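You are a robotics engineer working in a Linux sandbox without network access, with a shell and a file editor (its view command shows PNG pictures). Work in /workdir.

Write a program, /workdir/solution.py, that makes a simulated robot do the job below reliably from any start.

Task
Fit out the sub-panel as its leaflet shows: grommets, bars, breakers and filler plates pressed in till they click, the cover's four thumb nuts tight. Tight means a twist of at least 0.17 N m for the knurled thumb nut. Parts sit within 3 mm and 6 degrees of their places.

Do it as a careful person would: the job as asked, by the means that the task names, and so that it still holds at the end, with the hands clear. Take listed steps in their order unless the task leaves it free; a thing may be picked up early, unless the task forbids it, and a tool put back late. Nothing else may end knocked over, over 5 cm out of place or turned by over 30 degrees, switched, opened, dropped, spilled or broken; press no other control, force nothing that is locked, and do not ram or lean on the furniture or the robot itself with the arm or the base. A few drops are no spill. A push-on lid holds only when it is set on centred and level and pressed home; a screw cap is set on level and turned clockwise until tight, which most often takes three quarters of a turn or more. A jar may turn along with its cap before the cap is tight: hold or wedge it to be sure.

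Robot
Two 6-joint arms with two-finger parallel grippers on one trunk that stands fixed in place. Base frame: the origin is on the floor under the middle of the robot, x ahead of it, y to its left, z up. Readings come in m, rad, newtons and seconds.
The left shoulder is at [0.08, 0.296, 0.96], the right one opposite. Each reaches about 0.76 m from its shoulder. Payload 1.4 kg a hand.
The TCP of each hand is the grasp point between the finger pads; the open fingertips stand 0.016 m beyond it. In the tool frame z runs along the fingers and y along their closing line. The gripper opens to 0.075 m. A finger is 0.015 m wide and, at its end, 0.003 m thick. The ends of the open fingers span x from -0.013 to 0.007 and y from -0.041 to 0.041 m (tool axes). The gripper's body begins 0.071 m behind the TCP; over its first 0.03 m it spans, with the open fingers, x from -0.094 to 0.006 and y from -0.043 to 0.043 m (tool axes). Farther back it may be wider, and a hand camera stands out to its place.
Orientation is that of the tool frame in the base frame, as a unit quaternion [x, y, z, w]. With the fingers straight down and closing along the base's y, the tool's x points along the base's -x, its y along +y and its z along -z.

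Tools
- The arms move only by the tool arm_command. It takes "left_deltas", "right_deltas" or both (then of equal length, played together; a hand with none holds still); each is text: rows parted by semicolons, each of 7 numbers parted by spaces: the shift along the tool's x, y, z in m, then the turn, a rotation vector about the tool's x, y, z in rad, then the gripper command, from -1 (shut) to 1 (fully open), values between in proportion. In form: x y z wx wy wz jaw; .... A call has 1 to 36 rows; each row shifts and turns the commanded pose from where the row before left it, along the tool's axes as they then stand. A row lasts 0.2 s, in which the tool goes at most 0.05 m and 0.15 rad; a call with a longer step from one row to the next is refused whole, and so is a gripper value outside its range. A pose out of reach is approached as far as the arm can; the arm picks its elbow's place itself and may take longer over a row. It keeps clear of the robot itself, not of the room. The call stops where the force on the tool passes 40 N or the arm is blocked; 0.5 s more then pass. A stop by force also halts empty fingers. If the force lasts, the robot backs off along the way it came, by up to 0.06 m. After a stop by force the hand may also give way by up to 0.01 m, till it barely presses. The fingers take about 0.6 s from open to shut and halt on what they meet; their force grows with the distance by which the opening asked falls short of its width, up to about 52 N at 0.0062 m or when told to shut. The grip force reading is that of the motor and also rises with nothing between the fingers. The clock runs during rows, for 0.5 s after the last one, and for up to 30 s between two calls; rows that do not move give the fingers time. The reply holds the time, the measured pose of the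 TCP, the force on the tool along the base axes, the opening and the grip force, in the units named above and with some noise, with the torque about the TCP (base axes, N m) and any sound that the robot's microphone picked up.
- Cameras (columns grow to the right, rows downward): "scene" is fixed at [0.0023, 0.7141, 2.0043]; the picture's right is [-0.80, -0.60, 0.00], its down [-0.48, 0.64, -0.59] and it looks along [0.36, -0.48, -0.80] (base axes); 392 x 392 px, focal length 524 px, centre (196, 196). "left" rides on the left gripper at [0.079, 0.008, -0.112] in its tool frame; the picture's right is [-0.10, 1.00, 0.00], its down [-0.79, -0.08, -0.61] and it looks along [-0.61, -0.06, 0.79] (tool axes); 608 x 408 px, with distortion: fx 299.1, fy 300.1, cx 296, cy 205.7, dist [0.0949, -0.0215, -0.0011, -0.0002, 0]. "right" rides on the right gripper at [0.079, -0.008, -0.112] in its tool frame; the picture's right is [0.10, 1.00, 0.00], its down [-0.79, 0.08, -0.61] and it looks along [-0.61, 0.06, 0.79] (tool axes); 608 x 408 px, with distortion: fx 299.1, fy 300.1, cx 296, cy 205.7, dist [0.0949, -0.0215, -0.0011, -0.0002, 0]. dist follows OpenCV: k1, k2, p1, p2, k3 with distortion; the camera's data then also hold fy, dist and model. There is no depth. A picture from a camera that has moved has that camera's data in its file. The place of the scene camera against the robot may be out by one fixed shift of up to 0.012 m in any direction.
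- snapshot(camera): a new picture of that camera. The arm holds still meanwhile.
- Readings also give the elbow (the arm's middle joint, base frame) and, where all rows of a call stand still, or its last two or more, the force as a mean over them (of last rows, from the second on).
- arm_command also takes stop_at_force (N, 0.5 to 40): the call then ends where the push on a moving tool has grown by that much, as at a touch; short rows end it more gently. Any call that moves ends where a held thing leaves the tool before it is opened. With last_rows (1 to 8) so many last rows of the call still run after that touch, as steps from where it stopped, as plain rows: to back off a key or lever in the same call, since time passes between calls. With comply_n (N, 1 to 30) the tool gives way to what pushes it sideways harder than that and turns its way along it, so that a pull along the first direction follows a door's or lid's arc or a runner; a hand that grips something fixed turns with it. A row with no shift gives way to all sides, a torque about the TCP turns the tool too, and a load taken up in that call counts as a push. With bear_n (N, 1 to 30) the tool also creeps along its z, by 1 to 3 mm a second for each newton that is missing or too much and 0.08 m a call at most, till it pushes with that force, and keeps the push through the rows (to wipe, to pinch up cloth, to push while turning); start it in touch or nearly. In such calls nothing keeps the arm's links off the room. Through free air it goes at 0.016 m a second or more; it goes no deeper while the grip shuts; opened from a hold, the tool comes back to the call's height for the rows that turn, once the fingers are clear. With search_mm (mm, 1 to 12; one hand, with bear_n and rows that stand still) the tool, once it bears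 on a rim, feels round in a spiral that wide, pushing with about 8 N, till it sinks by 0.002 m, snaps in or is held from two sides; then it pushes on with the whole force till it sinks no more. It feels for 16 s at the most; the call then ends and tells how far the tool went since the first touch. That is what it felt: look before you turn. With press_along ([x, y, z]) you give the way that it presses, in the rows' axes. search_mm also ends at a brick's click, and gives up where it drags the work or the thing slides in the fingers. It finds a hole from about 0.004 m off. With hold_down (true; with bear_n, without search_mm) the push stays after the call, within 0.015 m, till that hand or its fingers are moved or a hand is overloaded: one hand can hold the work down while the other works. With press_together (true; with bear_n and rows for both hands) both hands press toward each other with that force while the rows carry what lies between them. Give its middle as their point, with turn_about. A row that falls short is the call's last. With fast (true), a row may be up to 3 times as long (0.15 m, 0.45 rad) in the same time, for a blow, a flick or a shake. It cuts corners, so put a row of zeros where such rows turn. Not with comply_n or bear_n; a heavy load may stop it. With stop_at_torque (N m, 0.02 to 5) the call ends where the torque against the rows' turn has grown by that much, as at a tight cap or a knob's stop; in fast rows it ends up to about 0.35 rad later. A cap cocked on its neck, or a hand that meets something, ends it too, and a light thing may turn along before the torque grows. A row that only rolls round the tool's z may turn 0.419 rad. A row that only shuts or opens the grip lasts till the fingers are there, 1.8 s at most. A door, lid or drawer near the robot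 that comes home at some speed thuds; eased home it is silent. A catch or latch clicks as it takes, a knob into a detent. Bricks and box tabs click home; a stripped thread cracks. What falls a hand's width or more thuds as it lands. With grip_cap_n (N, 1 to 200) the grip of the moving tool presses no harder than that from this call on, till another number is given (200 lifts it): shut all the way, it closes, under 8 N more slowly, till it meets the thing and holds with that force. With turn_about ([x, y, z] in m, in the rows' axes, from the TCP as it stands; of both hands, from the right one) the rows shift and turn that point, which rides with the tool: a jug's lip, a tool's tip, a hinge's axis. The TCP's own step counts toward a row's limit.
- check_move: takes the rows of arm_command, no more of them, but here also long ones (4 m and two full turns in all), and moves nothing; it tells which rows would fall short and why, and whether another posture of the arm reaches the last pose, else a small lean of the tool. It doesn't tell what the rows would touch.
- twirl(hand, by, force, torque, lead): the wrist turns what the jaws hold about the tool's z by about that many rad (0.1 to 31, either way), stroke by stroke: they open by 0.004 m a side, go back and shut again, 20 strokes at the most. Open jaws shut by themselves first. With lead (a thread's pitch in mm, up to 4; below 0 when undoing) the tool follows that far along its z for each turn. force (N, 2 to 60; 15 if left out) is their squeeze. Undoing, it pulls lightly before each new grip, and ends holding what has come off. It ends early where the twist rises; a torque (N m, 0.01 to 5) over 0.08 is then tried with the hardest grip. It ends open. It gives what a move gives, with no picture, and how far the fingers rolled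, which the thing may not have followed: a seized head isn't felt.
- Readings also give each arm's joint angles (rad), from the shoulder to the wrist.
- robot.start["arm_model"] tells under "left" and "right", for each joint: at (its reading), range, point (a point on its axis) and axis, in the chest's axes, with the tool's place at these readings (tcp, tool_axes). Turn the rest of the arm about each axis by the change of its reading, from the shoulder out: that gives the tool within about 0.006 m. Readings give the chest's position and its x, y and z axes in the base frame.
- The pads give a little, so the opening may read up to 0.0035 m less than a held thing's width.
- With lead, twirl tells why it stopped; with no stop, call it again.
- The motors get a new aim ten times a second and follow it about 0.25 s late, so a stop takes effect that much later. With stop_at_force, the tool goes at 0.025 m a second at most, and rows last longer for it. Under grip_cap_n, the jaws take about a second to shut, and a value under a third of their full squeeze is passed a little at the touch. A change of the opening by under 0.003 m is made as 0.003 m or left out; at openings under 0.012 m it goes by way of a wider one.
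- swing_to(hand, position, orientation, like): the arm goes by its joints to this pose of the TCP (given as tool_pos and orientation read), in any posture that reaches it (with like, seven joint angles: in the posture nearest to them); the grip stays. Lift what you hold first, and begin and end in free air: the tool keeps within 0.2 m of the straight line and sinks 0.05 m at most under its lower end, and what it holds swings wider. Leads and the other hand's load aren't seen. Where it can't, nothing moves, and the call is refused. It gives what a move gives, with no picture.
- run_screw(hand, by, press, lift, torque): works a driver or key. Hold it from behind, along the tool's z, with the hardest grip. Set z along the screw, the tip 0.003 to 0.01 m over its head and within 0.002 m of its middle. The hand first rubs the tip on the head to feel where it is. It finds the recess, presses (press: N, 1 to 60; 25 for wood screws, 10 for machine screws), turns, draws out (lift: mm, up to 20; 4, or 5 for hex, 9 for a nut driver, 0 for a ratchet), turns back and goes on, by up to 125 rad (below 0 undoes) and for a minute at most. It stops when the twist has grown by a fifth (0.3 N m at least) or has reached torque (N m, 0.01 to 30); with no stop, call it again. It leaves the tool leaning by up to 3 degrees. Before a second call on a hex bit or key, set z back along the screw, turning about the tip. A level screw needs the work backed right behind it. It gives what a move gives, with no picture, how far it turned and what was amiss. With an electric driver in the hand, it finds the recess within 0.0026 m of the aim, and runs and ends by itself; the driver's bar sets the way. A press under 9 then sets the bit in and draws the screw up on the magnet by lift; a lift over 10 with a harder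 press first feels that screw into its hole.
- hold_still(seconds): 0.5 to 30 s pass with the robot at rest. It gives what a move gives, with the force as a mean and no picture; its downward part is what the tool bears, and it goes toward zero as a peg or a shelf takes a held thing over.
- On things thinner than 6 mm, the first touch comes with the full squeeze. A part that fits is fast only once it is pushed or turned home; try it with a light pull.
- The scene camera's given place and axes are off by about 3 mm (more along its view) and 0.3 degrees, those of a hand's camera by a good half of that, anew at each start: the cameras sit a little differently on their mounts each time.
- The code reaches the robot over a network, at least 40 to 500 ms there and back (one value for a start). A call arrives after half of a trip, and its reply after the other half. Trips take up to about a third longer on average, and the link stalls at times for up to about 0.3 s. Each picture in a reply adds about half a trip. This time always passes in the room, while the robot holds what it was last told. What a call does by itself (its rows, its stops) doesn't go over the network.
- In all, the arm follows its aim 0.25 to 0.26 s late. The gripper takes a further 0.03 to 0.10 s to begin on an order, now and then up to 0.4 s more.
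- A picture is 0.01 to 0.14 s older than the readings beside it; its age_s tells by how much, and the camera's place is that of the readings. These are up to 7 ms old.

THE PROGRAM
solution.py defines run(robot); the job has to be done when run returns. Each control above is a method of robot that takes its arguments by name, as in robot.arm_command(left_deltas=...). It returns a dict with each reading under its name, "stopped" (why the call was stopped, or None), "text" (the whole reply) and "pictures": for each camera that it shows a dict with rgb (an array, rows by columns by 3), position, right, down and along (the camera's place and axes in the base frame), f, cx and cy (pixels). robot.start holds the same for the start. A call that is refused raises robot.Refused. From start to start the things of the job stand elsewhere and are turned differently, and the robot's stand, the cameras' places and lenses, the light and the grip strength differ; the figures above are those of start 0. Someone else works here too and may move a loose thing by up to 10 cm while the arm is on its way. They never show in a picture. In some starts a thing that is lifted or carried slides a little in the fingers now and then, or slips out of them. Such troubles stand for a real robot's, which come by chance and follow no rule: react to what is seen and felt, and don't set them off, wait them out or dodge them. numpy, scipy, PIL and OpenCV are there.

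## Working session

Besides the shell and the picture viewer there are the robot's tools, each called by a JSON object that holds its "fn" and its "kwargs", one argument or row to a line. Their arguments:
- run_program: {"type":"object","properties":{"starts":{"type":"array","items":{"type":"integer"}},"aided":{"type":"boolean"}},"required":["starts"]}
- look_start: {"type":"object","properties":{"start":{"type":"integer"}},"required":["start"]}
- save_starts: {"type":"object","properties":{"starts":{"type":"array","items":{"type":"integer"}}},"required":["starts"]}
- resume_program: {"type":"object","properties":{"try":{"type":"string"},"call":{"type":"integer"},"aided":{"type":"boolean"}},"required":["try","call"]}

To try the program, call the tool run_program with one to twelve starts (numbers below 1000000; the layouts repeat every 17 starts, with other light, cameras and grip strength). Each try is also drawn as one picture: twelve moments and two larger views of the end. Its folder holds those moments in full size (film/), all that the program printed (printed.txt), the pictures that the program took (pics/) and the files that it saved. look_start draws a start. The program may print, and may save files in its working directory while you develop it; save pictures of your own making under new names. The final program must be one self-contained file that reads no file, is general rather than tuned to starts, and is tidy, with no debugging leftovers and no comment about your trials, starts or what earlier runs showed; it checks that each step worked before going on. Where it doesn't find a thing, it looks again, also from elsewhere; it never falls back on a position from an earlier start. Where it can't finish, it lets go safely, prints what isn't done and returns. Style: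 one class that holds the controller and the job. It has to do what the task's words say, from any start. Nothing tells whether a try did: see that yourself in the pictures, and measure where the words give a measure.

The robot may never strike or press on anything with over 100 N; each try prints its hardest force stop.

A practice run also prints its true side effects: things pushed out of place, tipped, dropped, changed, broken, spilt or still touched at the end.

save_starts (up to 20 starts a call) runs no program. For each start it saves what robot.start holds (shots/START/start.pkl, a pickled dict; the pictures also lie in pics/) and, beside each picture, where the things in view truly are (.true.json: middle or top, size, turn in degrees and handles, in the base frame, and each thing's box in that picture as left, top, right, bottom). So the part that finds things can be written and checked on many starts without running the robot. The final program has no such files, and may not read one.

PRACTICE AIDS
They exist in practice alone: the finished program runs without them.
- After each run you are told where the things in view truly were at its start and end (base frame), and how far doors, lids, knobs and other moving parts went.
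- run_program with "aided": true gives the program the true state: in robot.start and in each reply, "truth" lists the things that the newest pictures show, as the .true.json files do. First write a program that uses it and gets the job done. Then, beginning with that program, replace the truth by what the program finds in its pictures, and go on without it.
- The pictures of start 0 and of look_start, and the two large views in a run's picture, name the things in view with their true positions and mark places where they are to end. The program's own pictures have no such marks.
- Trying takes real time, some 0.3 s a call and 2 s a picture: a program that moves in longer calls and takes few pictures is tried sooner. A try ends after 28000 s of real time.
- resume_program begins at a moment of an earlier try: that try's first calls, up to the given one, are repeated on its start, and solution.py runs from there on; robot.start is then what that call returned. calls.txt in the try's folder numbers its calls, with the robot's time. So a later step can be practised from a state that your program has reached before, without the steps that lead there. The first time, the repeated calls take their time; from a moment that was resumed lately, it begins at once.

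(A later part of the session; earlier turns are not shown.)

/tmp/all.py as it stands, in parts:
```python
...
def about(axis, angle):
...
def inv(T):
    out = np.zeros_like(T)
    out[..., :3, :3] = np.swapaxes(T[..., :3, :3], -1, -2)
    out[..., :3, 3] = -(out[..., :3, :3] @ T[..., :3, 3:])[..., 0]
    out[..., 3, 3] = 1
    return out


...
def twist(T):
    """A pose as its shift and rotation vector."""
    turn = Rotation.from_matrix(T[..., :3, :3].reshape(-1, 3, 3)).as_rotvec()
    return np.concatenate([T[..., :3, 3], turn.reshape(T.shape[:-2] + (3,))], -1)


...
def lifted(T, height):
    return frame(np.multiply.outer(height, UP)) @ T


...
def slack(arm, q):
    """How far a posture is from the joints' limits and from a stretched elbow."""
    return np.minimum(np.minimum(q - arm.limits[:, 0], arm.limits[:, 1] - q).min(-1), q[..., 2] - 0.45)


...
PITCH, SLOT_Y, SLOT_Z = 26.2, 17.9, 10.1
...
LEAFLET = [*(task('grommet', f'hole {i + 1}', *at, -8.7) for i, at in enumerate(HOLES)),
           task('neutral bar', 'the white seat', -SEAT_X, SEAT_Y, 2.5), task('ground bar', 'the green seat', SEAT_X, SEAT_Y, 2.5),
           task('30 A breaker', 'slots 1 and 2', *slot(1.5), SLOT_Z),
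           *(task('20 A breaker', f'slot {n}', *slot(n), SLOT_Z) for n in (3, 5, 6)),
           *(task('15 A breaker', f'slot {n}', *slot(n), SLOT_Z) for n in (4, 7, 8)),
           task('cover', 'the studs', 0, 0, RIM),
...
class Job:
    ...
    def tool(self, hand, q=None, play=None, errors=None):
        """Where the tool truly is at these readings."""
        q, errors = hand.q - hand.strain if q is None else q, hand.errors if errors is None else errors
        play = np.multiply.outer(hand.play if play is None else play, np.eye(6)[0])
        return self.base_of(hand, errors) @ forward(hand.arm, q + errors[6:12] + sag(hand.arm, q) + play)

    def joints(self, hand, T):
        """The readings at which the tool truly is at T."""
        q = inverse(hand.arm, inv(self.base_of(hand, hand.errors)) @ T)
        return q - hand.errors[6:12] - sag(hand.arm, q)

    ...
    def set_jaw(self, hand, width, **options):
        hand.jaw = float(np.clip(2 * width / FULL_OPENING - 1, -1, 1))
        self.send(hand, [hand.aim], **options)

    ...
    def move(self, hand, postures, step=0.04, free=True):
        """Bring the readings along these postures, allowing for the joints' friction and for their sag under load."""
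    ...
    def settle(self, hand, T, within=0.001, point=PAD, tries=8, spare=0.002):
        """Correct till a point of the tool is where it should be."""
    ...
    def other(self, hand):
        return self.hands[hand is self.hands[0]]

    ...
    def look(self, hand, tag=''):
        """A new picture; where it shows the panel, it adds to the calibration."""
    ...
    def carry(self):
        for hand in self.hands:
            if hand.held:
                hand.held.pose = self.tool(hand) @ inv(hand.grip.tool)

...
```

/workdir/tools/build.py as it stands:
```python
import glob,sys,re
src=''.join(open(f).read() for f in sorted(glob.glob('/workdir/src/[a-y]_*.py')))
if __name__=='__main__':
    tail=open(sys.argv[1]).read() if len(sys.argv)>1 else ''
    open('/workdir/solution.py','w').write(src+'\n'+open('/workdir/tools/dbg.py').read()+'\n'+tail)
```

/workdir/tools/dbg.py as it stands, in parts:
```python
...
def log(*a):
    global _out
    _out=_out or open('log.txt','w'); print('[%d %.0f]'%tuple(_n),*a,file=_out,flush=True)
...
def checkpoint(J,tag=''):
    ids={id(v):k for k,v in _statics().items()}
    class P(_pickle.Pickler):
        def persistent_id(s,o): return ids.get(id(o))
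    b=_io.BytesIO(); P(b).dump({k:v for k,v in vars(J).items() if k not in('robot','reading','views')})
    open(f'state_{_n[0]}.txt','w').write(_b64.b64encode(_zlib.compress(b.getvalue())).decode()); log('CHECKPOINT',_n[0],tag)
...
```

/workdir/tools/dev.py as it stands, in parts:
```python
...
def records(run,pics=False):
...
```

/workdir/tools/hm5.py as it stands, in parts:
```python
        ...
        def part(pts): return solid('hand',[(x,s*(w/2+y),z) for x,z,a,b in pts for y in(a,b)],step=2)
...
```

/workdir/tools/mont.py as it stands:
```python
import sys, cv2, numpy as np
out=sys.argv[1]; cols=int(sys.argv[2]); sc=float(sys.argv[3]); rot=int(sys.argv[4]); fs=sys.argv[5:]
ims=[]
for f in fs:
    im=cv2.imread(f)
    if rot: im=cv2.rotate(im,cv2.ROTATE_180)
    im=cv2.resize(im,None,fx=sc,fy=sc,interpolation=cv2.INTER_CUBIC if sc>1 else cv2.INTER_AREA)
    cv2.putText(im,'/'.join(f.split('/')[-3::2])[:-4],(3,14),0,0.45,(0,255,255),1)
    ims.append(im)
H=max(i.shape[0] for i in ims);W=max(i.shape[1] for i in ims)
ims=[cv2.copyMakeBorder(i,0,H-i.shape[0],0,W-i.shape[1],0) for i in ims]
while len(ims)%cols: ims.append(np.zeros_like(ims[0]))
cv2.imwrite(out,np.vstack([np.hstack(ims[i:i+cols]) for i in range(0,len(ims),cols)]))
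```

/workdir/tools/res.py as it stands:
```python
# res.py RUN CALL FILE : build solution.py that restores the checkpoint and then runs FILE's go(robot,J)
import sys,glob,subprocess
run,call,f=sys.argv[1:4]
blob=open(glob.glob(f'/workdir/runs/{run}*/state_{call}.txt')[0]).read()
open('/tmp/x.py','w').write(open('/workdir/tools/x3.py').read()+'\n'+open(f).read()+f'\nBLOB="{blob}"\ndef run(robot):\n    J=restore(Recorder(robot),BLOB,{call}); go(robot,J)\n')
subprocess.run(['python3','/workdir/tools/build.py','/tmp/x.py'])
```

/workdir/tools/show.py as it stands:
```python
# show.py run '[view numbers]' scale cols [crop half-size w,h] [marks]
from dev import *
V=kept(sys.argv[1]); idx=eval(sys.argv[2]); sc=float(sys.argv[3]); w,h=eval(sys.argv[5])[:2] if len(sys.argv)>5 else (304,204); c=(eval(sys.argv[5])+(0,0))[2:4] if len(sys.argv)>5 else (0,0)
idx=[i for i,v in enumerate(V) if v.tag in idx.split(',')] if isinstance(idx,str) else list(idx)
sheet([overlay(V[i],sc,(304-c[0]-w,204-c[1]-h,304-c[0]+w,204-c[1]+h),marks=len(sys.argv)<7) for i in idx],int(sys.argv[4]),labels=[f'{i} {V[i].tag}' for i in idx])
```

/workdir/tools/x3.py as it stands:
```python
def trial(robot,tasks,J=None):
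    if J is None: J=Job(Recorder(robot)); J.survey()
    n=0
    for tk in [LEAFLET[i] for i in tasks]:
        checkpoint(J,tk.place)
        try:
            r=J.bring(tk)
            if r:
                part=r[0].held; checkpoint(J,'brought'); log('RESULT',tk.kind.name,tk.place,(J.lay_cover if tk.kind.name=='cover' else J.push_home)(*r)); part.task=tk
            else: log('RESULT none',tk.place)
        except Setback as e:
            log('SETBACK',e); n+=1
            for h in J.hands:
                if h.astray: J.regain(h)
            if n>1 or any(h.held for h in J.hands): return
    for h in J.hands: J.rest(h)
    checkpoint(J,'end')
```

View /tmp/m.png

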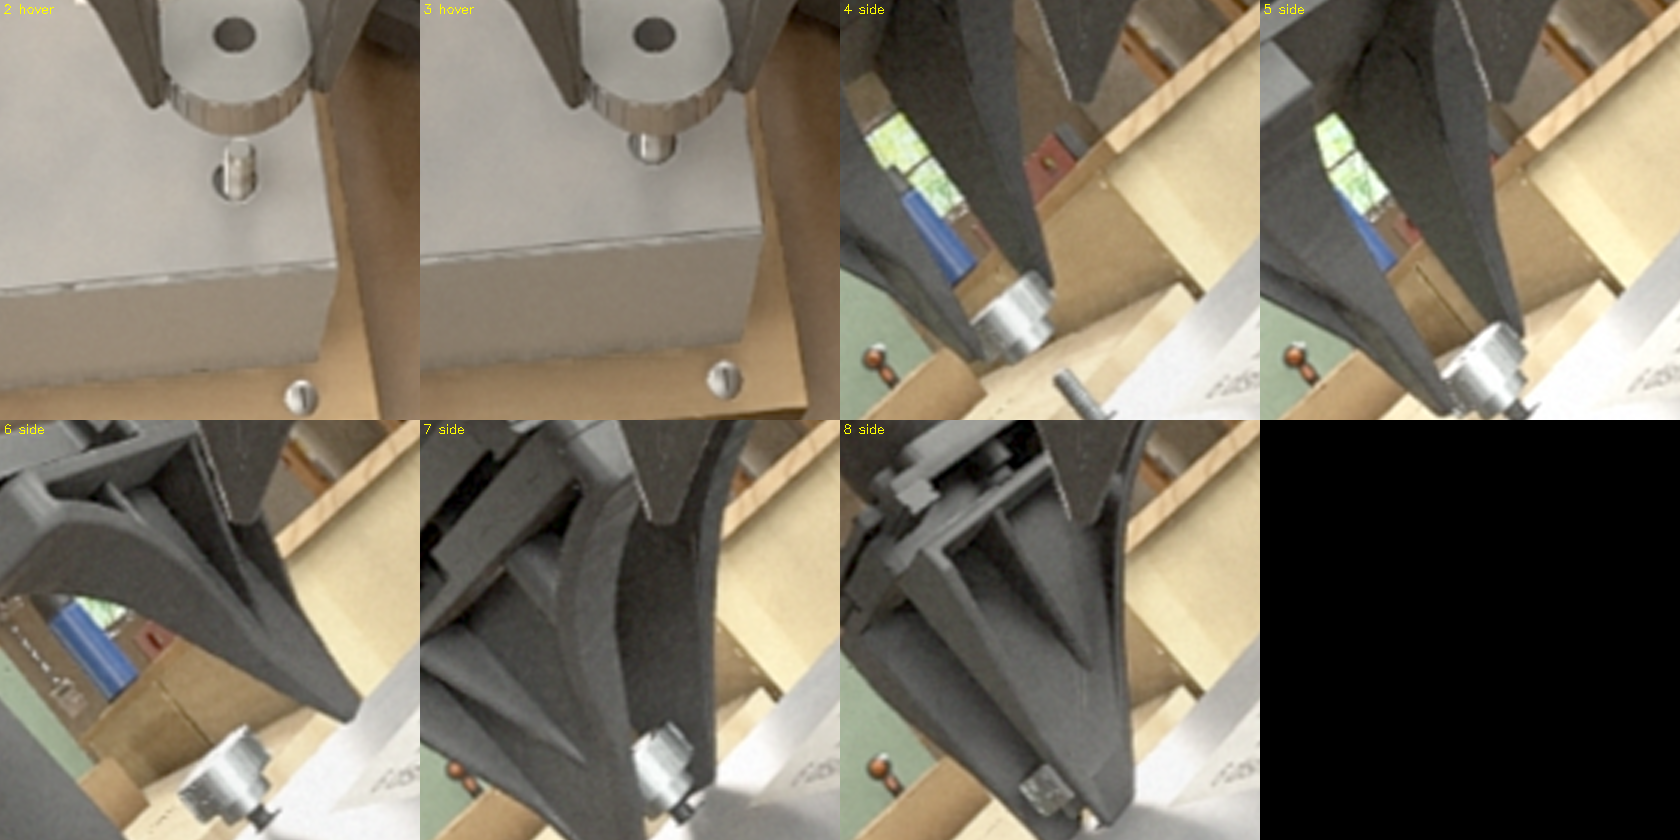

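```bash
cd /workdir; cat > /tmp/e3.py <<'E'
def go(robot,J):
    self=J; tk=LEAFLET[13]; hand=J.hands[0]; part=hand.held; o=J.other(hand); grip=hand.grip
    J.carry(); yaw=twist(inv(J.panel@tk.seat)@part.pose)[5]
    base=J.panel@tk.seat@about(Z,yaw); point=inv(grip.tool)[:3,3]
    ang=np.radians(np.arange(-300,301,3)); q=J.joints(hand,base@about(Z,ang)@grip.tool); ok=slack(hand.arm,q)>0.08
    lo=hi=100
    while lo>0 and ok[lo-1]: lo-=1
    while hi<200 and ok[hi+1]: hi+=1
    log('arc',np.degrees(ang[[lo,hi]]))
    def st(t):
        P=inv(base)@self.tool(hand)@inv(grip.tool); log('  ', t, (P[:3,3]*1000).round(1), np.degrees(twist(P)[3:]).round(1), 'F', hand.force, hand.moment, ((hand.aim-hand.q)*1000).round(), hand.width, J.reading['left_grip_force'], J.reading.get('heard'))
    def arc(a,b,z,free): J.move(hand,J.joints(hand,lifted(base@about(Z,np.linspace(a,b,14)[1:])@grip.tool,z)),free=free)
    st('start'); a=0; z=0.004
    for i in range(7):
        for b in np.linspace(a,ang[lo],3)[1:]:
            arc(a,b,z,False); a=b; st('turned')
        J.set_jaw(hand,0.04); st('open'); J.look(o,'side')
        z=0.001; arc(ang[lo],ang[hi],z,True); a=ang[hi]; J.settle(hand,lifted(base@about(Z,a)@grip.tool,z),0.0015,point); J.set_jaw(hand,0,grip_cap_n=15); st('closed'); checkpoint(J,'c')
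E
python3 tools/res.py 027_start6 339 /tmp/e3.py
```

```text
(no output)
```

{"fn": "resume_program", "kwargs": {
  "try": "027_start6",
  "call": 339
}}

```text
start 6: the program ran to its end; ended at 593 s after 42 calls; force stops 0; side effects: sp nut3 is still touched; picture: runs/028_start6/film.png
truly, at the start (base frame, m): panel cover middle [0.368, -0.357, 0.751], turned 13.0 degrees; cable grommet middle [0.32, 0.493, 0.75], turned 137.0 degrees; cable grommet middle [0.289, -0.171, 0.75], turned 81.0 degrees; cable grommet middle [0.204, 0.077, 0.75], turned -67.0 degrees; neutral bar middle [0.323, 0.344, 0.748], turned 103.0 degrees; ground bar middle [0.421, 0.469, 0.748], turned 134.0 degrees; twenty amp breaker middle [0.506, 0.194, 0.777], turned -121.0 degrees; fifteen amp breaker middle [0.482, 0.257, 0.777], turned -95.0 degrees; fifteen amp breaker middle [0.527, 0.34, 0.752], turned -112.0 degrees; twenty amp breaker middle [0.529, 0.443, 0.752], turned -160.0 degrees; fifteen amp breaker middle [0.242, 0.015, 0.752], turned 56.0 degrees; twenty amp breaker middle [0.285, 0.192, 0.752], turned 32.0 degrees; thirty amp breaker middle [0.408, 0.349, 0.766], turned 82.0 degrees; knurled thumb nut middle [0.287, -0.036, 0.747], turned 99.0 degrees; knurled thumb nut middle [0.202, -0.048, 0.747], turned -14.0 degrees; knurled thumb nut middle [0.256, 0.101, 0.747], turned 64.0 degrees
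truly, at the end (base frame, m): panel cover middle [0.421, -0.031, 0.835], turned -90.0 degrees; cable grommet middle [0.32, 0.493, 0.75], turned 137.0 degrees; cable grommet middle [0.289, -0.171, 0.75], turned 81.0 degrees; cable grommet middle [0.204, 0.077, 0.75], turned -67.0 degrees; neutral bar middle [0.323, 0.344, 0.748], turned 103.0 degrees; ground bar middle [0.421, 0.469, 0.748], turned 134.0 degrees; twenty amp breaker middle [0.438, 0.036, 0.81], turned -89.0 degrees; fifteen amp breaker middle [0.474, 0.219, 0.752], turned -114.0 degrees; fifteen amp breaker middle [0.527, 0.34, 0.752], turned -112.0 degrees; fifteen amp breaker middle [0.242, 0.015, 0.752], turned 56.0 degrees; twenty amp breaker middle [0.285, 0.192, 0.752], turned 32.0 degrees; thirty amp breaker middle [0.438, 0.075, 0.81], turned -90.0 degrees; knurled thumb nut middle [0.287, -0.036, 0.747], turned 99.0 degrees; knurled thumb nut middle [0.209, -0.148, 0.747], turned 167.0 degrees; knurled thumb nut middle [0.202, -0.048, 0.747], turned -14.0 degrees; knurled thumb nut middle [0.333, 0.117, 0.835], turned 43.0 degrees
```

```bash
cd /workdir; W=400 tools/lg 028 'travel\|view'; cd tools;  python3 show.py 028 '"side,hover"' 4 4 '(40,40,0,135)' x
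```

```text
 arc [-63. 177.]
 start [1.5 0.9 5.9] [0.5 -0.7 0.] F [-0.1 0.5 3.6] [-0.04 -0.04 0.] [-2. 26. -1. 0. 5. 5.] 0.0227 60.4 None
 turned [1.9 1. 6.] [0.3 -0.4 -31.1] F [2.4 -0.2 1.] [-0.05 0.07 0.05] [-2. -5. 8. -8. -7. 10.] 0.0227 60.2 None
 turned [2. 1. 5.8] [0.6 -0.1 -63.1] F [0. -0.3 0.6] [-0.08 -0.1 0.] [0. -3. 4. -3. -2. 3.] 0.0227 60.1 None
 open [1.7 1.1 5.7] [0.6 -0. -63.1] F [0.3 -1.7 0.] [-0.01 0.01 0.03] [0. -3. 3. -2. -1. 3.] 0.0396 0.2 None
 settle 0.5/1 [-0.4 -0.3 1.3]
 closed [-0.9 -0.3 1.1] [0.4 -0.6 177.1] F [0.5 -0.7 -0.3] [0.01 0.03 -0.01] [-7. -1. -6. -1. 1. -1.] 0.0232 10.5 None
 CHECKPOINT 345 c
 turned [1.6 2.2 0.7] [0.2 -0.6 57.3] F [-2. 1. 0.3] [-0.03 -0.06 0.01] [-5. 10. -7. 10. -11. 5.] 0.0227 15.8 None
 turned [2. -0.8 0.5] [-0.1 -0.7 -62.7] F [2.8 -1.8 0.8] [-0.05 0.09 0.05] [2. -9. 6. -9. -13. 6.] 0.0227 15.0 None
 open [1.3 -0.6 0.9] [0.1 -0.5 -62.7] F [1.1 -1.7 0.7] [-0.04 0.07 0.02] [3. -5. 2. -6. -9. 6.] 0.0398 0.0 None
 settle 0.3/-1 [0.2 0.1 -0.7]
 closed [-0.8 0.1 0.2] [0.5 -0.4 177.3] F [0.6 0. 0.2] [-0.01 -0.06 0.] [-5. -3. -4. -2. 1. -1.] 0.0227 16.2 None
 CHECKPOINT 351 c
 turned [1.5 2. -0.2] [0.1 -0.7 57.8] F [-0.7 0.5 0.3] [0.02 -0.02 0.04] [-7. 10. -12. 16. -11. 14.] 0.0227 16.1 None
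 turned [1.6 -0.4 -0.1] [-0.2 -0.6 -62.5] F [1.9 -2.1 0.6] [-0.08 0.04 0.04] [2. -11. 6. -7. -11. 10.] 0.0227 16.1 None
 open [1.8 -0.8 -0.2] [-0.2 -0.7 -62.5] F [-0.5 -0.3 0.] [-0.06 0. 0.06] [-0. -10. 4. -6. -12. 10.] 0.0396 0.0 None
 settle 0.3/-1 [0.3 0.2 -0.6]
 closed [-0.7 -0.5 0.8] [0.3 -0.3 177.2] F [0.5 0.2 -0.4] [-0.01 0.02 0.] [-7. -0. -6. -3. -1. 1.] 0.0227 16.0 None
 CHECKPOINT 357 c
 turned [1.7 3. 0.2] [0.2 -0.9 57.6] F [-1.5 -0.3 0.2] [0.08 -0.05 0.06] [-8. 10. -11. 17. -13. 11.] 0.0227 16.3 None
 turned [2.3 -1.1 0.3] [-0.2 -1. -62.7] F [1.5 -1.9 -0.2] [0. 0.07 0.05] [0. -9. 5. -9. -18. 8.] 0.0227 16.8 None
 open [1.7 -0.9 0.2] [-0.1 -0.8 -62.7] F [1. -1.6 -0.4] [-0.06 0.02 0.05] [-1. -7. 2. -5. -15. 7.] 0.0396 0.0 None
 settle 0.1/-0 [-0. -0.1 -0.3]
 closed [-0.6 -0.6 0.4] [0.2 -0.4 177.1] F [2.6 -1.3 0.9] [0. 0.14 -0.02] [-7. -2. -7. -1. -2. -1.] 0.0227 16.5 None
 CHECKPOINT 363 c
 turned [1.4 2.6 -0.] [0.2 -0.8 57.6] F [-2.1 -0.2 1.] [0.03 -0.09 0.08] [-8. 10. -12. 17. -11. 12.] 0.0227 16.9 None
 turned [2.3 -0.8 -0.] [0.2 -0.9 -62.8] F [2.6 -3. 0.3] [0.07 0.17 0.07] [1. -5. -3. 1. -14. 8.] 0.0227 17.1 None
 open [0.7 -0.7 0.1] [0.1 -0.4 -62.8] F [-0.2 -0.7 -1.] [0. 0.02 0.03] [1. -6. -3. -2. -7. 8.] 0.0396 0.0 None
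 settle 0.2/-0 [0.2 0.1 -0.2]
 closed [-0.5 -0.6 1.1] [0.3 -0.1 177.] F [2. 0.7 0.3] [-0.03 0.05 -0.03] [-6. -3. -2. -7. -2. -1.] 0.0227 15.9 None
 CHECKPOINT 369 c
 turned [1.7 2.1 0.6] [0.3 -0.7 57.3] F [-1.4 1. 0.3] [-0.06 -0.02 0.03] [-6. 11. -11. 14. -10. 9.] 0.0227 16.7 None
 turned [1.9 -0.5 0.7] [0.2 -0.7 -62.5] F [1.2 -2.5 -0.1] [0.03 0.04 0.01] [2. -6. 1. -3. -11. 14.] 0.0227 17.3 None
 open [1.7 -0.4 0.6] [0.1 -0.5 -63.] F [0.6 -1.7 -0.2] [0.01 0.01 0.] [1. -8. 2. -5. -9. 5.] 0.0396 0.0 None
 settle 0.4/0 [-0.4 -0. 0.5]
 closed [-0.8 -0.4 1.3] [0.3 -0.4 177.] F [0.7 -0.1 0.] [0.02 0.01 -0.02] [-7. -1. -4. -5. -0. -1.] 0.0227 16.9 None
 CHECKPOINT 375 c
 turned [1.9 2.6 0.5] [0.3 -0.9 57.4] F [-1.8 0.8 0.2] [-0.04 0.04 0.07] [-7. 13. -12. 16. -10. 10.] 0.0227 16.7 None
 turned [2.1 -0.8 0.2] [0.2 -0.8 -63.1] F [-2.1 -0.6 1.5] [-0.06 -0.11 0.05] [1. -4. -3. -1. -12. 2.] 0.0227 16.9 None
 open [2. -1. 0.2] [0.1 -0.7 -63.4] F [0.1 -1.7 -0.7] [-0.06 0. 0.] [-3. -3. -3. -3. -12. -3.] 0.0396 0.1 None
 settle 0.8/-1 [-0.2 -0.8 -1.1]
 closed [0.5 -0.6 0.1] [0.3 -0.2 176.8] F [2. -0.3 -0.2] [-0.05 0.1 -0.02] [-5. -5. -2. -5. -2. -3.] 0.0227 16.5 None
 CHECKPOINT 381 c
```

View /tmp/m.png

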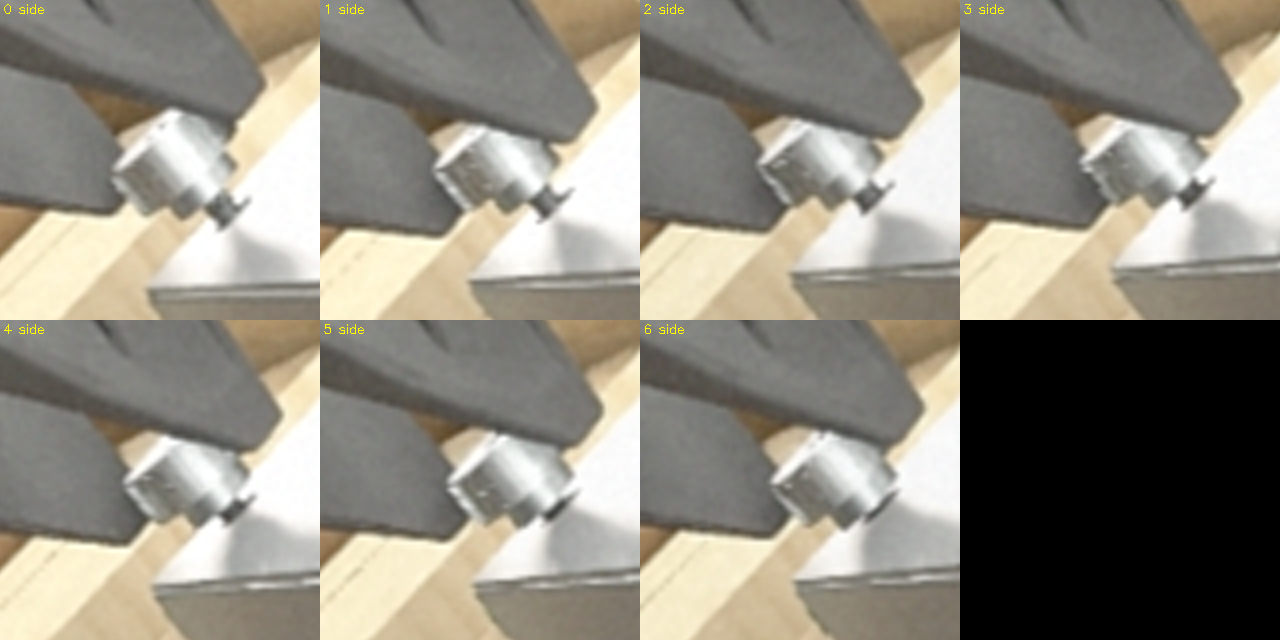

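```bash
cd /workdir; cat > /tmp/e3.py <<'E'
def go(robot,J):
    self=J; tk=LEAFLET[13]; hand=J.hands[0]; part=hand.held; o=J.other(hand); grip=hand.grip
    J.carry(); yaw=twist(inv(J.panel@tk.seat)@part.pose)[5]
    base=J.panel@tk.seat@about(Z,yaw); point=inv(grip.tool)[:3,3]
    def st(t):
        P=inv(base)@self.tool(hand)@inv(grip.tool); log(t, (P[:3,3]*1000).round(1), np.degrees(twist(P)[5]).round(1), hand.moment[2], ((hand.aim-hand.q)[5]*1000).round(), J.reading['left_grip_force'], J.reading.get('heard',''))
    def arc(a,b,z,free): J.move(hand,J.joints(hand,lifted(base@about(Z,np.linspace(a,b,14)[1:])@grip.tool,z)),free=free)
    a=0; z=0.001; lo=np.radians(-238); tight=False
    for i in range(8):
        for b in np.linspace(a,lo,7)[1:]:
            arc(a,b,z,False); a=b; st('turned')
            if (hand.aim-hand.q)[5]>0.025: tight=True; break
        if tight: break
        J.set_jaw(hand,0.04)
        arc(lo,0,z,True); a=0; J.settle(hand,lifted(base@about(Z,a)@grip.tool,z),0.0015,point); J.set_jaw(hand,0,grip_cap_n=15); checkpoint(J,'c')
    J.look(o,'side')
    for cap in (6,10,15,22,30,45,200):
        J.set_jaw(hand,0.04); J.look(hand,'own'); arc(a,0,z,True); a=0; J.settle(hand,lifted(base@about(Z,a)@grip.tool,z),0.0015,point); J.set_jaw(hand,0,grip_cap_n=cap); log('cap',cap)
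        for b in np.radians([-4,-8,-14,-22,-32]): arc(a,b,z,False); a=b; st('   ')
    J.set_jaw(hand,0.04);  J.look(o,'side')
E
python3 tools/res.py 028_start6 381 /tmp/e3.py
```

```text
(no output)
```

{"fn": "resume_program", "kwargs": {
  "try": "028_start6",
  "call": 381
}}

```text
start 6: the program ran to its end; ended at 866 s after 147 calls; force stops 0; side effects: none; picture: runs/029_start6/film.png
truly, at the start (base frame, m): panel cover middle [0.368, -0.357, 0.751], turned 13.0 degrees; cable grommet middle [0.32, 0.493, 0.75], turned 137.0 degrees; cable grommet middle [0.289, -0.171, 0.75], turned 81.0 degrees; cable grommet middle [0.204, 0.077, 0.75], turned -67.0 degrees; neutral bar middle [0.323, 0.344, 0.748], turned 103.0 degrees; ground bar middle [0.421, 0.469, 0.748], turned 134.0 degrees; twenty amp breaker middle [0.506, 0.194, 0.777], turned -121.0 degrees; fifteen amp breaker middle [0.482, 0.257, 0.777], turned -95.0 degrees; fifteen amp breaker middle [0.527, 0.34, 0.752], turned -112.0 degrees; twenty amp breaker middle [0.529, 0.443, 0.752], turned -160.0 degrees; fifteen amp breaker middle [0.242, 0.015, 0.752], turned 56.0 degrees; twenty amp breaker middle [0.285, 0.192, 0.752], turned 32.0 degrees; thirty amp breaker middle [0.408, 0.349, 0.766], turned 82.0 degrees; knurled thumb nut middle [0.287, -0.036, 0.747], turned 99.0 degrees; knurled thumb nut middle [0.202, -0.048, 0.747], turned -14.0 degrees; knurled thumb nut middle [0.256, 0.101, 0.747], turned 64.0 degrees
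truly, at the end (base frame, m): panel cover middle [0.421, -0.031, 0.835], turned -90.0 degrees; cable grommet middle [0.32, 0.493, 0.75], turned 137.0 degrees; cable grommet middle [0.204, 0.077, 0.75], turned -67.0 degrees; neutral bar middle [0.323, 0.344, 0.748], turned 103.0 degrees; ground bar middle [0.421, 0.469, 0.748], turned 134.0 degrees; twenty amp breaker middle [0.438, 0.036, 0.81], turned -89.0 degrees; fifteen amp breaker middle [0.474, 0.219, 0.752], turned -114.0 degrees; fifteen amp breaker middle [0.527, 0.34, 0.752], turned -112.0 degrees; twenty amp breaker middle [0.529, 0.443, 0.752], turned -160.0 degrees; fifteen amp breaker middle [0.242, 0.015, 0.752], turned 56.0 degrees; twenty amp breaker middle [0.285, 0.192, 0.752], turned 32.0 degrees; thirty amp breaker middle [0.438, 0.075, 0.81], turned -90.0 degrees; knurled thumb nut middle [0.202, -0.048, 0.747], turned -14.0 degrees; knurled thumb nut middle [0.333, 0.117, 0.833], turned 79.0 degrees; filler plate middle [0.236, 0.312, 0.749], turned 29.0 degrees; filler plate middle [0.395, 0.244, 0.749], turned 104.0 degrees
```

```bash
cd /workdir; W=400 tools/lg 029 'travel\|view\|settle\|CHECK' | tail -62
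```

```text
 turned [-1.5 -1.3 0.7] 162.8 0.1 17.0 16.3 
 turned [-2.6 -0.1 0.7] 122.8 0.07 14.0 16.6 
 turned [-0.4 -0.3 -0.] -38.9 0.13 12.0 14.5 
 turned [0.3 -1.4 -0.3] -78.1 0.19 15.0 15.7 
 turned [-0.2 0.6 -0.3] -118.2 0.02 9.0 16.5 
 turned [-1.6 -1.2 0.1] -158.0 0.08 8.0 13.9 
 turned [-1.7 -1. 0.] 162.5 0.16 11.0 16.2 
 turned [-2.7 -0. 0.3] 122.4 0.09 7.0 16.5 
 turned [0.1 -0.4 0.] -38.8 0.08 11.0 13.6 
 turned [0.3 -2.3 -0.1] -78.1 0.15 11.0 15.9 
 turned [-0.2 0.1 0.1] -117.8 0.06 12.0 16.0 
 turned [-1.6 -0.9 0.2] -157.8 0.12 9.0 14.4 
 turned [-1.8 -1. 0.3] 162.9 0.14 14.0 15.8 
 turned [-2.5 -0.1 0.5] 122.5 0.1 3.0 16.3 
 turned [0.2 -0.4 0.1] -38.9 0.1 10.0 13.9 
 turned [-0.1 -1. 0.3] -78.1 0.11 14.0 15.4 
 turned [-0.2 0.8 0.3] -118.4 0.09 4.0 15.8 
 turned [-0.8 -0.6 0.6] -157.9 0.06 5.0 13.5 
 turned [-1.4 -0.9 0.6] 162.6 0.16 12.0 14.7 
 turned [-2.3 -0.4 1.] 122.3 0.06 3.0 16.4 
 cap 6
 [-0.3 -0. 0.] -4.0 0.07 3.0 6.6 
 [0. -0.4 0.1] -7.9 0.06 5.0 4.8 
 [-0.3 -0.3 -0.1] -13.5 0.11 13.0 5.9 
 [-0.8 -0.1 -0.] -21.7 0.09 9.0 7.8 
 [-0.2 -0.5 0.2] -31.7 0.03 5.0 7.0 
 cap 10
 [0. 0.3 0.8] -4.1 0.0 -2.0 11.0 
 [-0.4 0.2 1.] -7.9 0.1 2.0 10.3 
 [-0.6 0.1 0.6] -13.0 0.11 18.0 10.4 
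 [-0.8 -0. 0.7] -21.5 0.08 10.0 12.2 
 [-0.3 -0.3 0.8] -31.3 0.05 11.0 11.6 
 cap 15
 [0.1 0.1 0.7] -3.6 0.06 6.0 14.3 
 [-0.3 0.1 0.8] -7.7 0.08 6.0 13.4 
 [-0.9 0.1 0.6] -13.1 0.2 18.0 13.6 
 [-1.1 0.1 0.5] -21.1 0.16 17.0 15.3 
 [-0.2 0.2 0.8] -31.7 0.03 6.0 15.8 
 cap 22
 [0.6 0.3 0.8] -4.1 0.0 1.0 17.7 
 [-0. 0.1 0.7] -8.0 0.05 3.0 18.3 
 [-0.4 -0.2 0.9] -13.3 0.18 17.0 18.0 
 [-0.8 -0.1 0.9] -21.0 0.14 23.0 20.4 
 [-0.4 -0.2 0.9] -31.6 0.1 10.0 19.5 
 cap 30
 [1.3 -0.4 0.2] -3.5 0.03 7.0 27.8 
 [0.7 -0.2 0.3] -7.5 0.09 9.0 26.3 
 [0. 0. 0.2] -12.8 0.19 24.0 25.8 
 [0.1 -0.3 0.] -20.8 0.2 20.0 28.9 
 [0.8 -0.9 0.1] -31.3 0.14 9.0 28.2 
 cap 45
 [0.9 0.1 -0.2] -3.1 0.14 13.0 41.6 
 [0.7 -0.2 0.1] -7.1 0.06 12.0 40.1 
 [0.3 -0.1 -0.3] -12.1 0.2 33.0 39.1 
 [-0. 0.1 -0.6] -19.6 0.31 39.0 39.5 
 [0.3 -0.6 -0.4] -29.9 0.26 31.0 41.9 
 cap 200
 [0.8 0.2 0.9] -2.3 0.35 26.0 59.7 
 [0.9 -0.1 0.8] -6.7 0.25 18.0 60.0 
 [0. -0. 0.8] -13.1 0.16 15.0 59.6 
 [-0.1 -0.2 0.9] -19.6 0.35 41.0 60.0 
 [-0.5 0. 0.6] -28.3 0.48 60.0 60.3 
```

```bash
cd /workdir; grep turned runs/029_start6/log.txt | awk '{print $(NF-1)}' | tr '\n' ' '; grep CHECK runs/029_start6/log.txt | tail -1; cat > /tmp/e3.py <<'E'
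def go(robot,J):
    self=J; tk=LEAFLET[13]; hand=J.hands[0]; part=hand.held; o=J.other(hand); grip=hand.grip
    J.carry(); yaw=twist(inv(J.panel@tk.seat)@part.pose)[5]
    base=J.panel@tk.seat@about(Z,yaw); point=inv(grip.tool)[:3,3]
    def arc(a,b,z,free): J.move(hand,J.joints(hand,lifted(base@about(Z,np.linspace(a,b,14)[1:])@grip.tool,z)),free=free)
    a=0; z=0.001; lo=np.radians(-238); J.set_jaw(hand,0,grip_cap_n=200)
    for i in range(2):
        out=[]
        for b in np.linspace(a,lo,25)[1:]:
            arc(a,b,z,False); a=b; out.append('%.2f/%d%s'%(hand.moment[2],(hand.aim-hand.q)[5]*1000,J.reading.get('heard','')))
        log(*out)
        J.set_jaw(hand,0.04)
        arc(lo,0,z,True); a=0; J.settle(hand,lifted(base@about(Z,a)@grip.tool,z),0.0015,point); J.set_jaw(hand,0)
    J.set_jaw(hand,0.04)
E
C=$(grep CHECK runs/029_start6/log.txt | tail -1 | awk '{print $4}'); echo $C; python3 tools/res.py 029_start6 $C /tmp/e3.py
```

```text
9.0 13.0 7.0 9.0 8.0 6.0 8.0 11.0 12.0 12.0 8.0 7.0 10.0 13.0 5.0 6.0 20.0 8.0 19.0 20.0 13.0 18.0 20.0 3.0 16.0 17.0 11.0 14.0 17.0 14.0 12.0 15.0 9.0 8.0 11.0 7.0 11.0 11.0 12.0 9.0 14.0 3.0 10.0 14.0 4.0 5.0 12.0 3.0 [456 786] CHECKPOINT 456 c
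456
```

{"fn": "resume_program", "kwargs": {
  "try": "029_start6",
  "call": 456
}}

```text
start 6: the program crashed; ended at 801 s after 10 calls; force stops 0; side effects: none; picture: runs/030_start6/film.png
truly, at the start (base frame, m): panel cover middle [0.368, -0.357, 0.751], turned 13.0 degrees; cable grommet middle [0.32, 0.493, 0.75], turned 137.0 degrees; cable grommet middle [0.289, -0.171, 0.75], turned 81.0 degrees; cable grommet middle [0.204, 0.077, 0.75], turned -67.0 degrees; neutral bar middle [0.323, 0.344, 0.748], turned 103.0 degrees; ground bar middle [0.421, 0.469, 0.748], turned 134.0 degrees; twenty amp breaker middle [0.506, 0.194, 0.777], turned -121.0 degrees; fifteen amp breaker middle [0.482, 0.257, 0.777], turned -95.0 degrees; fifteen amp breaker middle [0.527, 0.34, 0.752], turned -112.0 degrees; twenty amp breaker middle [0.529, 0.443, 0.752], turned -160.0 degrees; fifteen amp breaker middle [0.242, 0.015, 0.752], turned 56.0 degrees; twenty amp breaker middle [0.285, 0.192, 0.752], turned 32.0 degrees; thirty amp breaker middle [0.408, 0.349, 0.766], turned 82.0 degrees; knurled thumb nut middle [0.287, -0.036, 0.747], turned 99.0 degrees; knurled thumb nut middle [0.202, -0.048, 0.747], turned -14.0 degrees; knurled thumb nut middle [0.256, 0.101, 0.747], turned 64.0 degrees
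truly, at the end (base frame, m): panel cover middle [0.421, -0.031, 0.835], turned -90.0 degrees; cable grommet middle [0.32, 0.493, 0.75], turned 137.0 degrees; cable grommet middle [0.204, 0.077, 0.75], turned -67.0 degrees; neutral bar middle [0.323, 0.344, 0.748], turned 103.0 degrees; ground bar middle [0.421, 0.469, 0.748], turned 134.0 degrees; twenty amp breaker middle [0.438, 0.036, 0.81], turned -89.0 degrees; fifteen amp breaker middle [0.474, 0.219, 0.752], turned -114.0 degrees; fifteen amp breaker middle [0.527, 0.34, 0.752], turned -112.0 degrees; twenty amp breaker middle [0.529, 0.443, 0.752], turned -160.0 degrees; fifteen amp breaker middle [0.242, 0.015, 0.752], turned 56.0 degrees; twenty amp breaker middle [0.285, 0.192, 0.752], turned 32.0 degrees; thirty amp breaker middle [0.438, 0.075, 0.81], turned -90.0 degrees; knurled thumb nut middle [0.202, -0.048, 0.747], turned -14.0 degrees; knurled thumb nut middle [0.333, 0.117, 0.833], turned 78.0 degrees; filler plate middle [0.236, 0.312, 0.749], turned 29.0 degrees; filler plate middle [0.395, 0.244, 0.749], turned 104.0 degrees
Traceback (most recent call last):
  File "solution.py", line 1635, in run
    J=restore(Recorder(robot),BLOB,456); go(robot,J)
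                                         ~~^^^^^^^^^
  File "solution.py", line 1627, in go
    arc(a,b,z,False); a=b; out.append('%.2f/%d%s'%(hand.moment[2],(hand.aim-hand.q)[5]*1000,J.reading.get('heard','')))
    ~~~^^^^^^^^^^^^^
  File "solution.py", line 1622, in arc
    def arc(a,b,z,free): J.move(hand,J.joints(hand,lifted(base@about(Z,np.linspace(a,b,14)[1:])@grip.tool,z)),free=free)
                         ~~~~~~^^^^^^^^^^^^^^^^^^^^^^^^^^^^^^^^^^^^^^^^^^^^^^^^^^^^^^^^^^^^^^^^^^^^^^^^^^^^^^^^^^^^^^^^^
  File "solution.py", line 946, in move
    self.glide(hand, knots + hand.bias + (1 + FLEX) * burdens + friction * np.vstack([way[:1], way]), step)
    ~~~~~~~~~~^^^^^^^^^^^^^^^^^^^^^^^^^^^^^^^^^^^^^^^^^^^^^^^^^^^^^^^^^^^^^^^^^^^^^^^^^^^^^^^^^^^^^^^^^^^^^
  File "solution.py", line 916, in glide
    self.send(hand, np.array([np.interp(times, rows, column) for column in fine.T]).T, **options)
    ~~~~~~~~~^^^^^^^^^^^^^^^^^^^^^^^^^^^^^^^^^^^^^^^^^^^^^^^^^^^^^^^^^^^^^^^^^^^^^^^^^^^^^^^^^^^^
  File "solution.py", line 903, in send
    self.command(hand, twist(inv(poses[:-1]) @ poses[1:]), **options)
    ~~~~~~~~~~~~^^^^^^^^^^^^^^^^^^^^^^^^^^^^^^^^^^^^^^^^^^^^^^^^^^^^^
  File "solution.py", line 896, in command
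    raise Setback(self.reading['stopped'] or short[0])
<run_path>.Setback: stopped in row 4 (left hand): the held thing left the tool; the commanded pose is now the measured one
```

```bash
cd /workdir; W=400 tools/lg 030 'travel\|view\|CHECK'
```

```text
grep: /workdir/runs/030*/log.txt: No such file or directory
```

```bash
cd /workdir/tools; python3 - <<'E'
from dev import *
for n,k,r in records('030_start6')[:12]:
    print(n,r['time'],np.array(r['left_tool_pos']),r['left_width'],r['left_grip_force'],r['left_force'],r['left_moment'],r['left_joint angles'][-1],r.get('heard'),r.get('stopped'))
E
```

```text
start 786.0 [0.3322 0.1183 0.8492] 0.023 15.2 [3.7, -1.5, -0.6] [0.02, 0.02, 0.02] 1.965 None None
arm_command 787.3 [0.332  0.1183 0.8492] 0.0227 58.6 [1.5, -0.2, 0.3] [-0.05, 0.12, -0.05] 1.965 None None
arm_command 788.6 [0.3328 0.1195 0.8496] 0.0221 55.8 [-1.7, 1.4, 0.1] [0.05, -0.05, 0.16] 1.801 None None
arm_command 790.0 [0.3327 0.1191 0.8499] 0.0221 56.4 [-1.9, 0.7, 1.2] [0.14, 0.19, 0.34] 1.646 None None
arm_command 791.4 [0.3321 0.1184 0.8501] 0.0223 56.5 [-2.0, 0.4, -0.4] [0.13, 0.01, 0.48] 1.487 None None
arm_command 793.0 [0.3328 0.1193 0.8506] 0.0227 58.3 [1.0, 0.5, -0.1] [0.14, 0.17, 0.26] 1.314 None None
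arm_command 794.6 [0.3333 0.1203 0.8506] 0.0223 56.4 [-3.5, 2.0, -0.3] [-0.02, 0.0, 0.15] 1.122 None None
arm_command 796.0 [0.3348 0.1204 0.8508] 0.0221 55.3 [-4.7, 2.8, 0.8] [-0.08, -0.18, 0.44] 0.993 None None
arm_command 797.5 [0.3362 0.1206 0.851 ] 0.0225 57.0 [-1.7, 0.5, -0.1] [0.14, 0.13, 0.38] 0.827 None None
arm_command 799.1 [0.3385 0.1201 0.8511] 0.0218 53.5 [-1.7, 2.1, -0.3] [0.11, -0.01, 0.18] 0.649 None None
arm_command 800.5 [0.3479 0.1173 0.851 ] 0.0 45.1 [2.7, 0.2, 1.0] [0.01, -0.08, 0.02] 0.478 None stopped in row 4 (left hand): the held thing left the tool; the commanded pose is now the measured one
```

```bash
cd /workdir
python3 tools/mont.py 2>/dev/null; python3 - <<'E'
import cv2,numpy as np
ims=[cv2.resize(cv2.imread(f'/workdir/shots/{s}/pics/000_scene.png'),None,fx=1.5,fy=1.5) for s in (0,1,7,13,14,15)]
cv2.imwrite('/tmp/m.png',np.vstack([np.hstack(ims[:3]),np.hstack(ims[3:])]))
E
```

```text
(no output)
```

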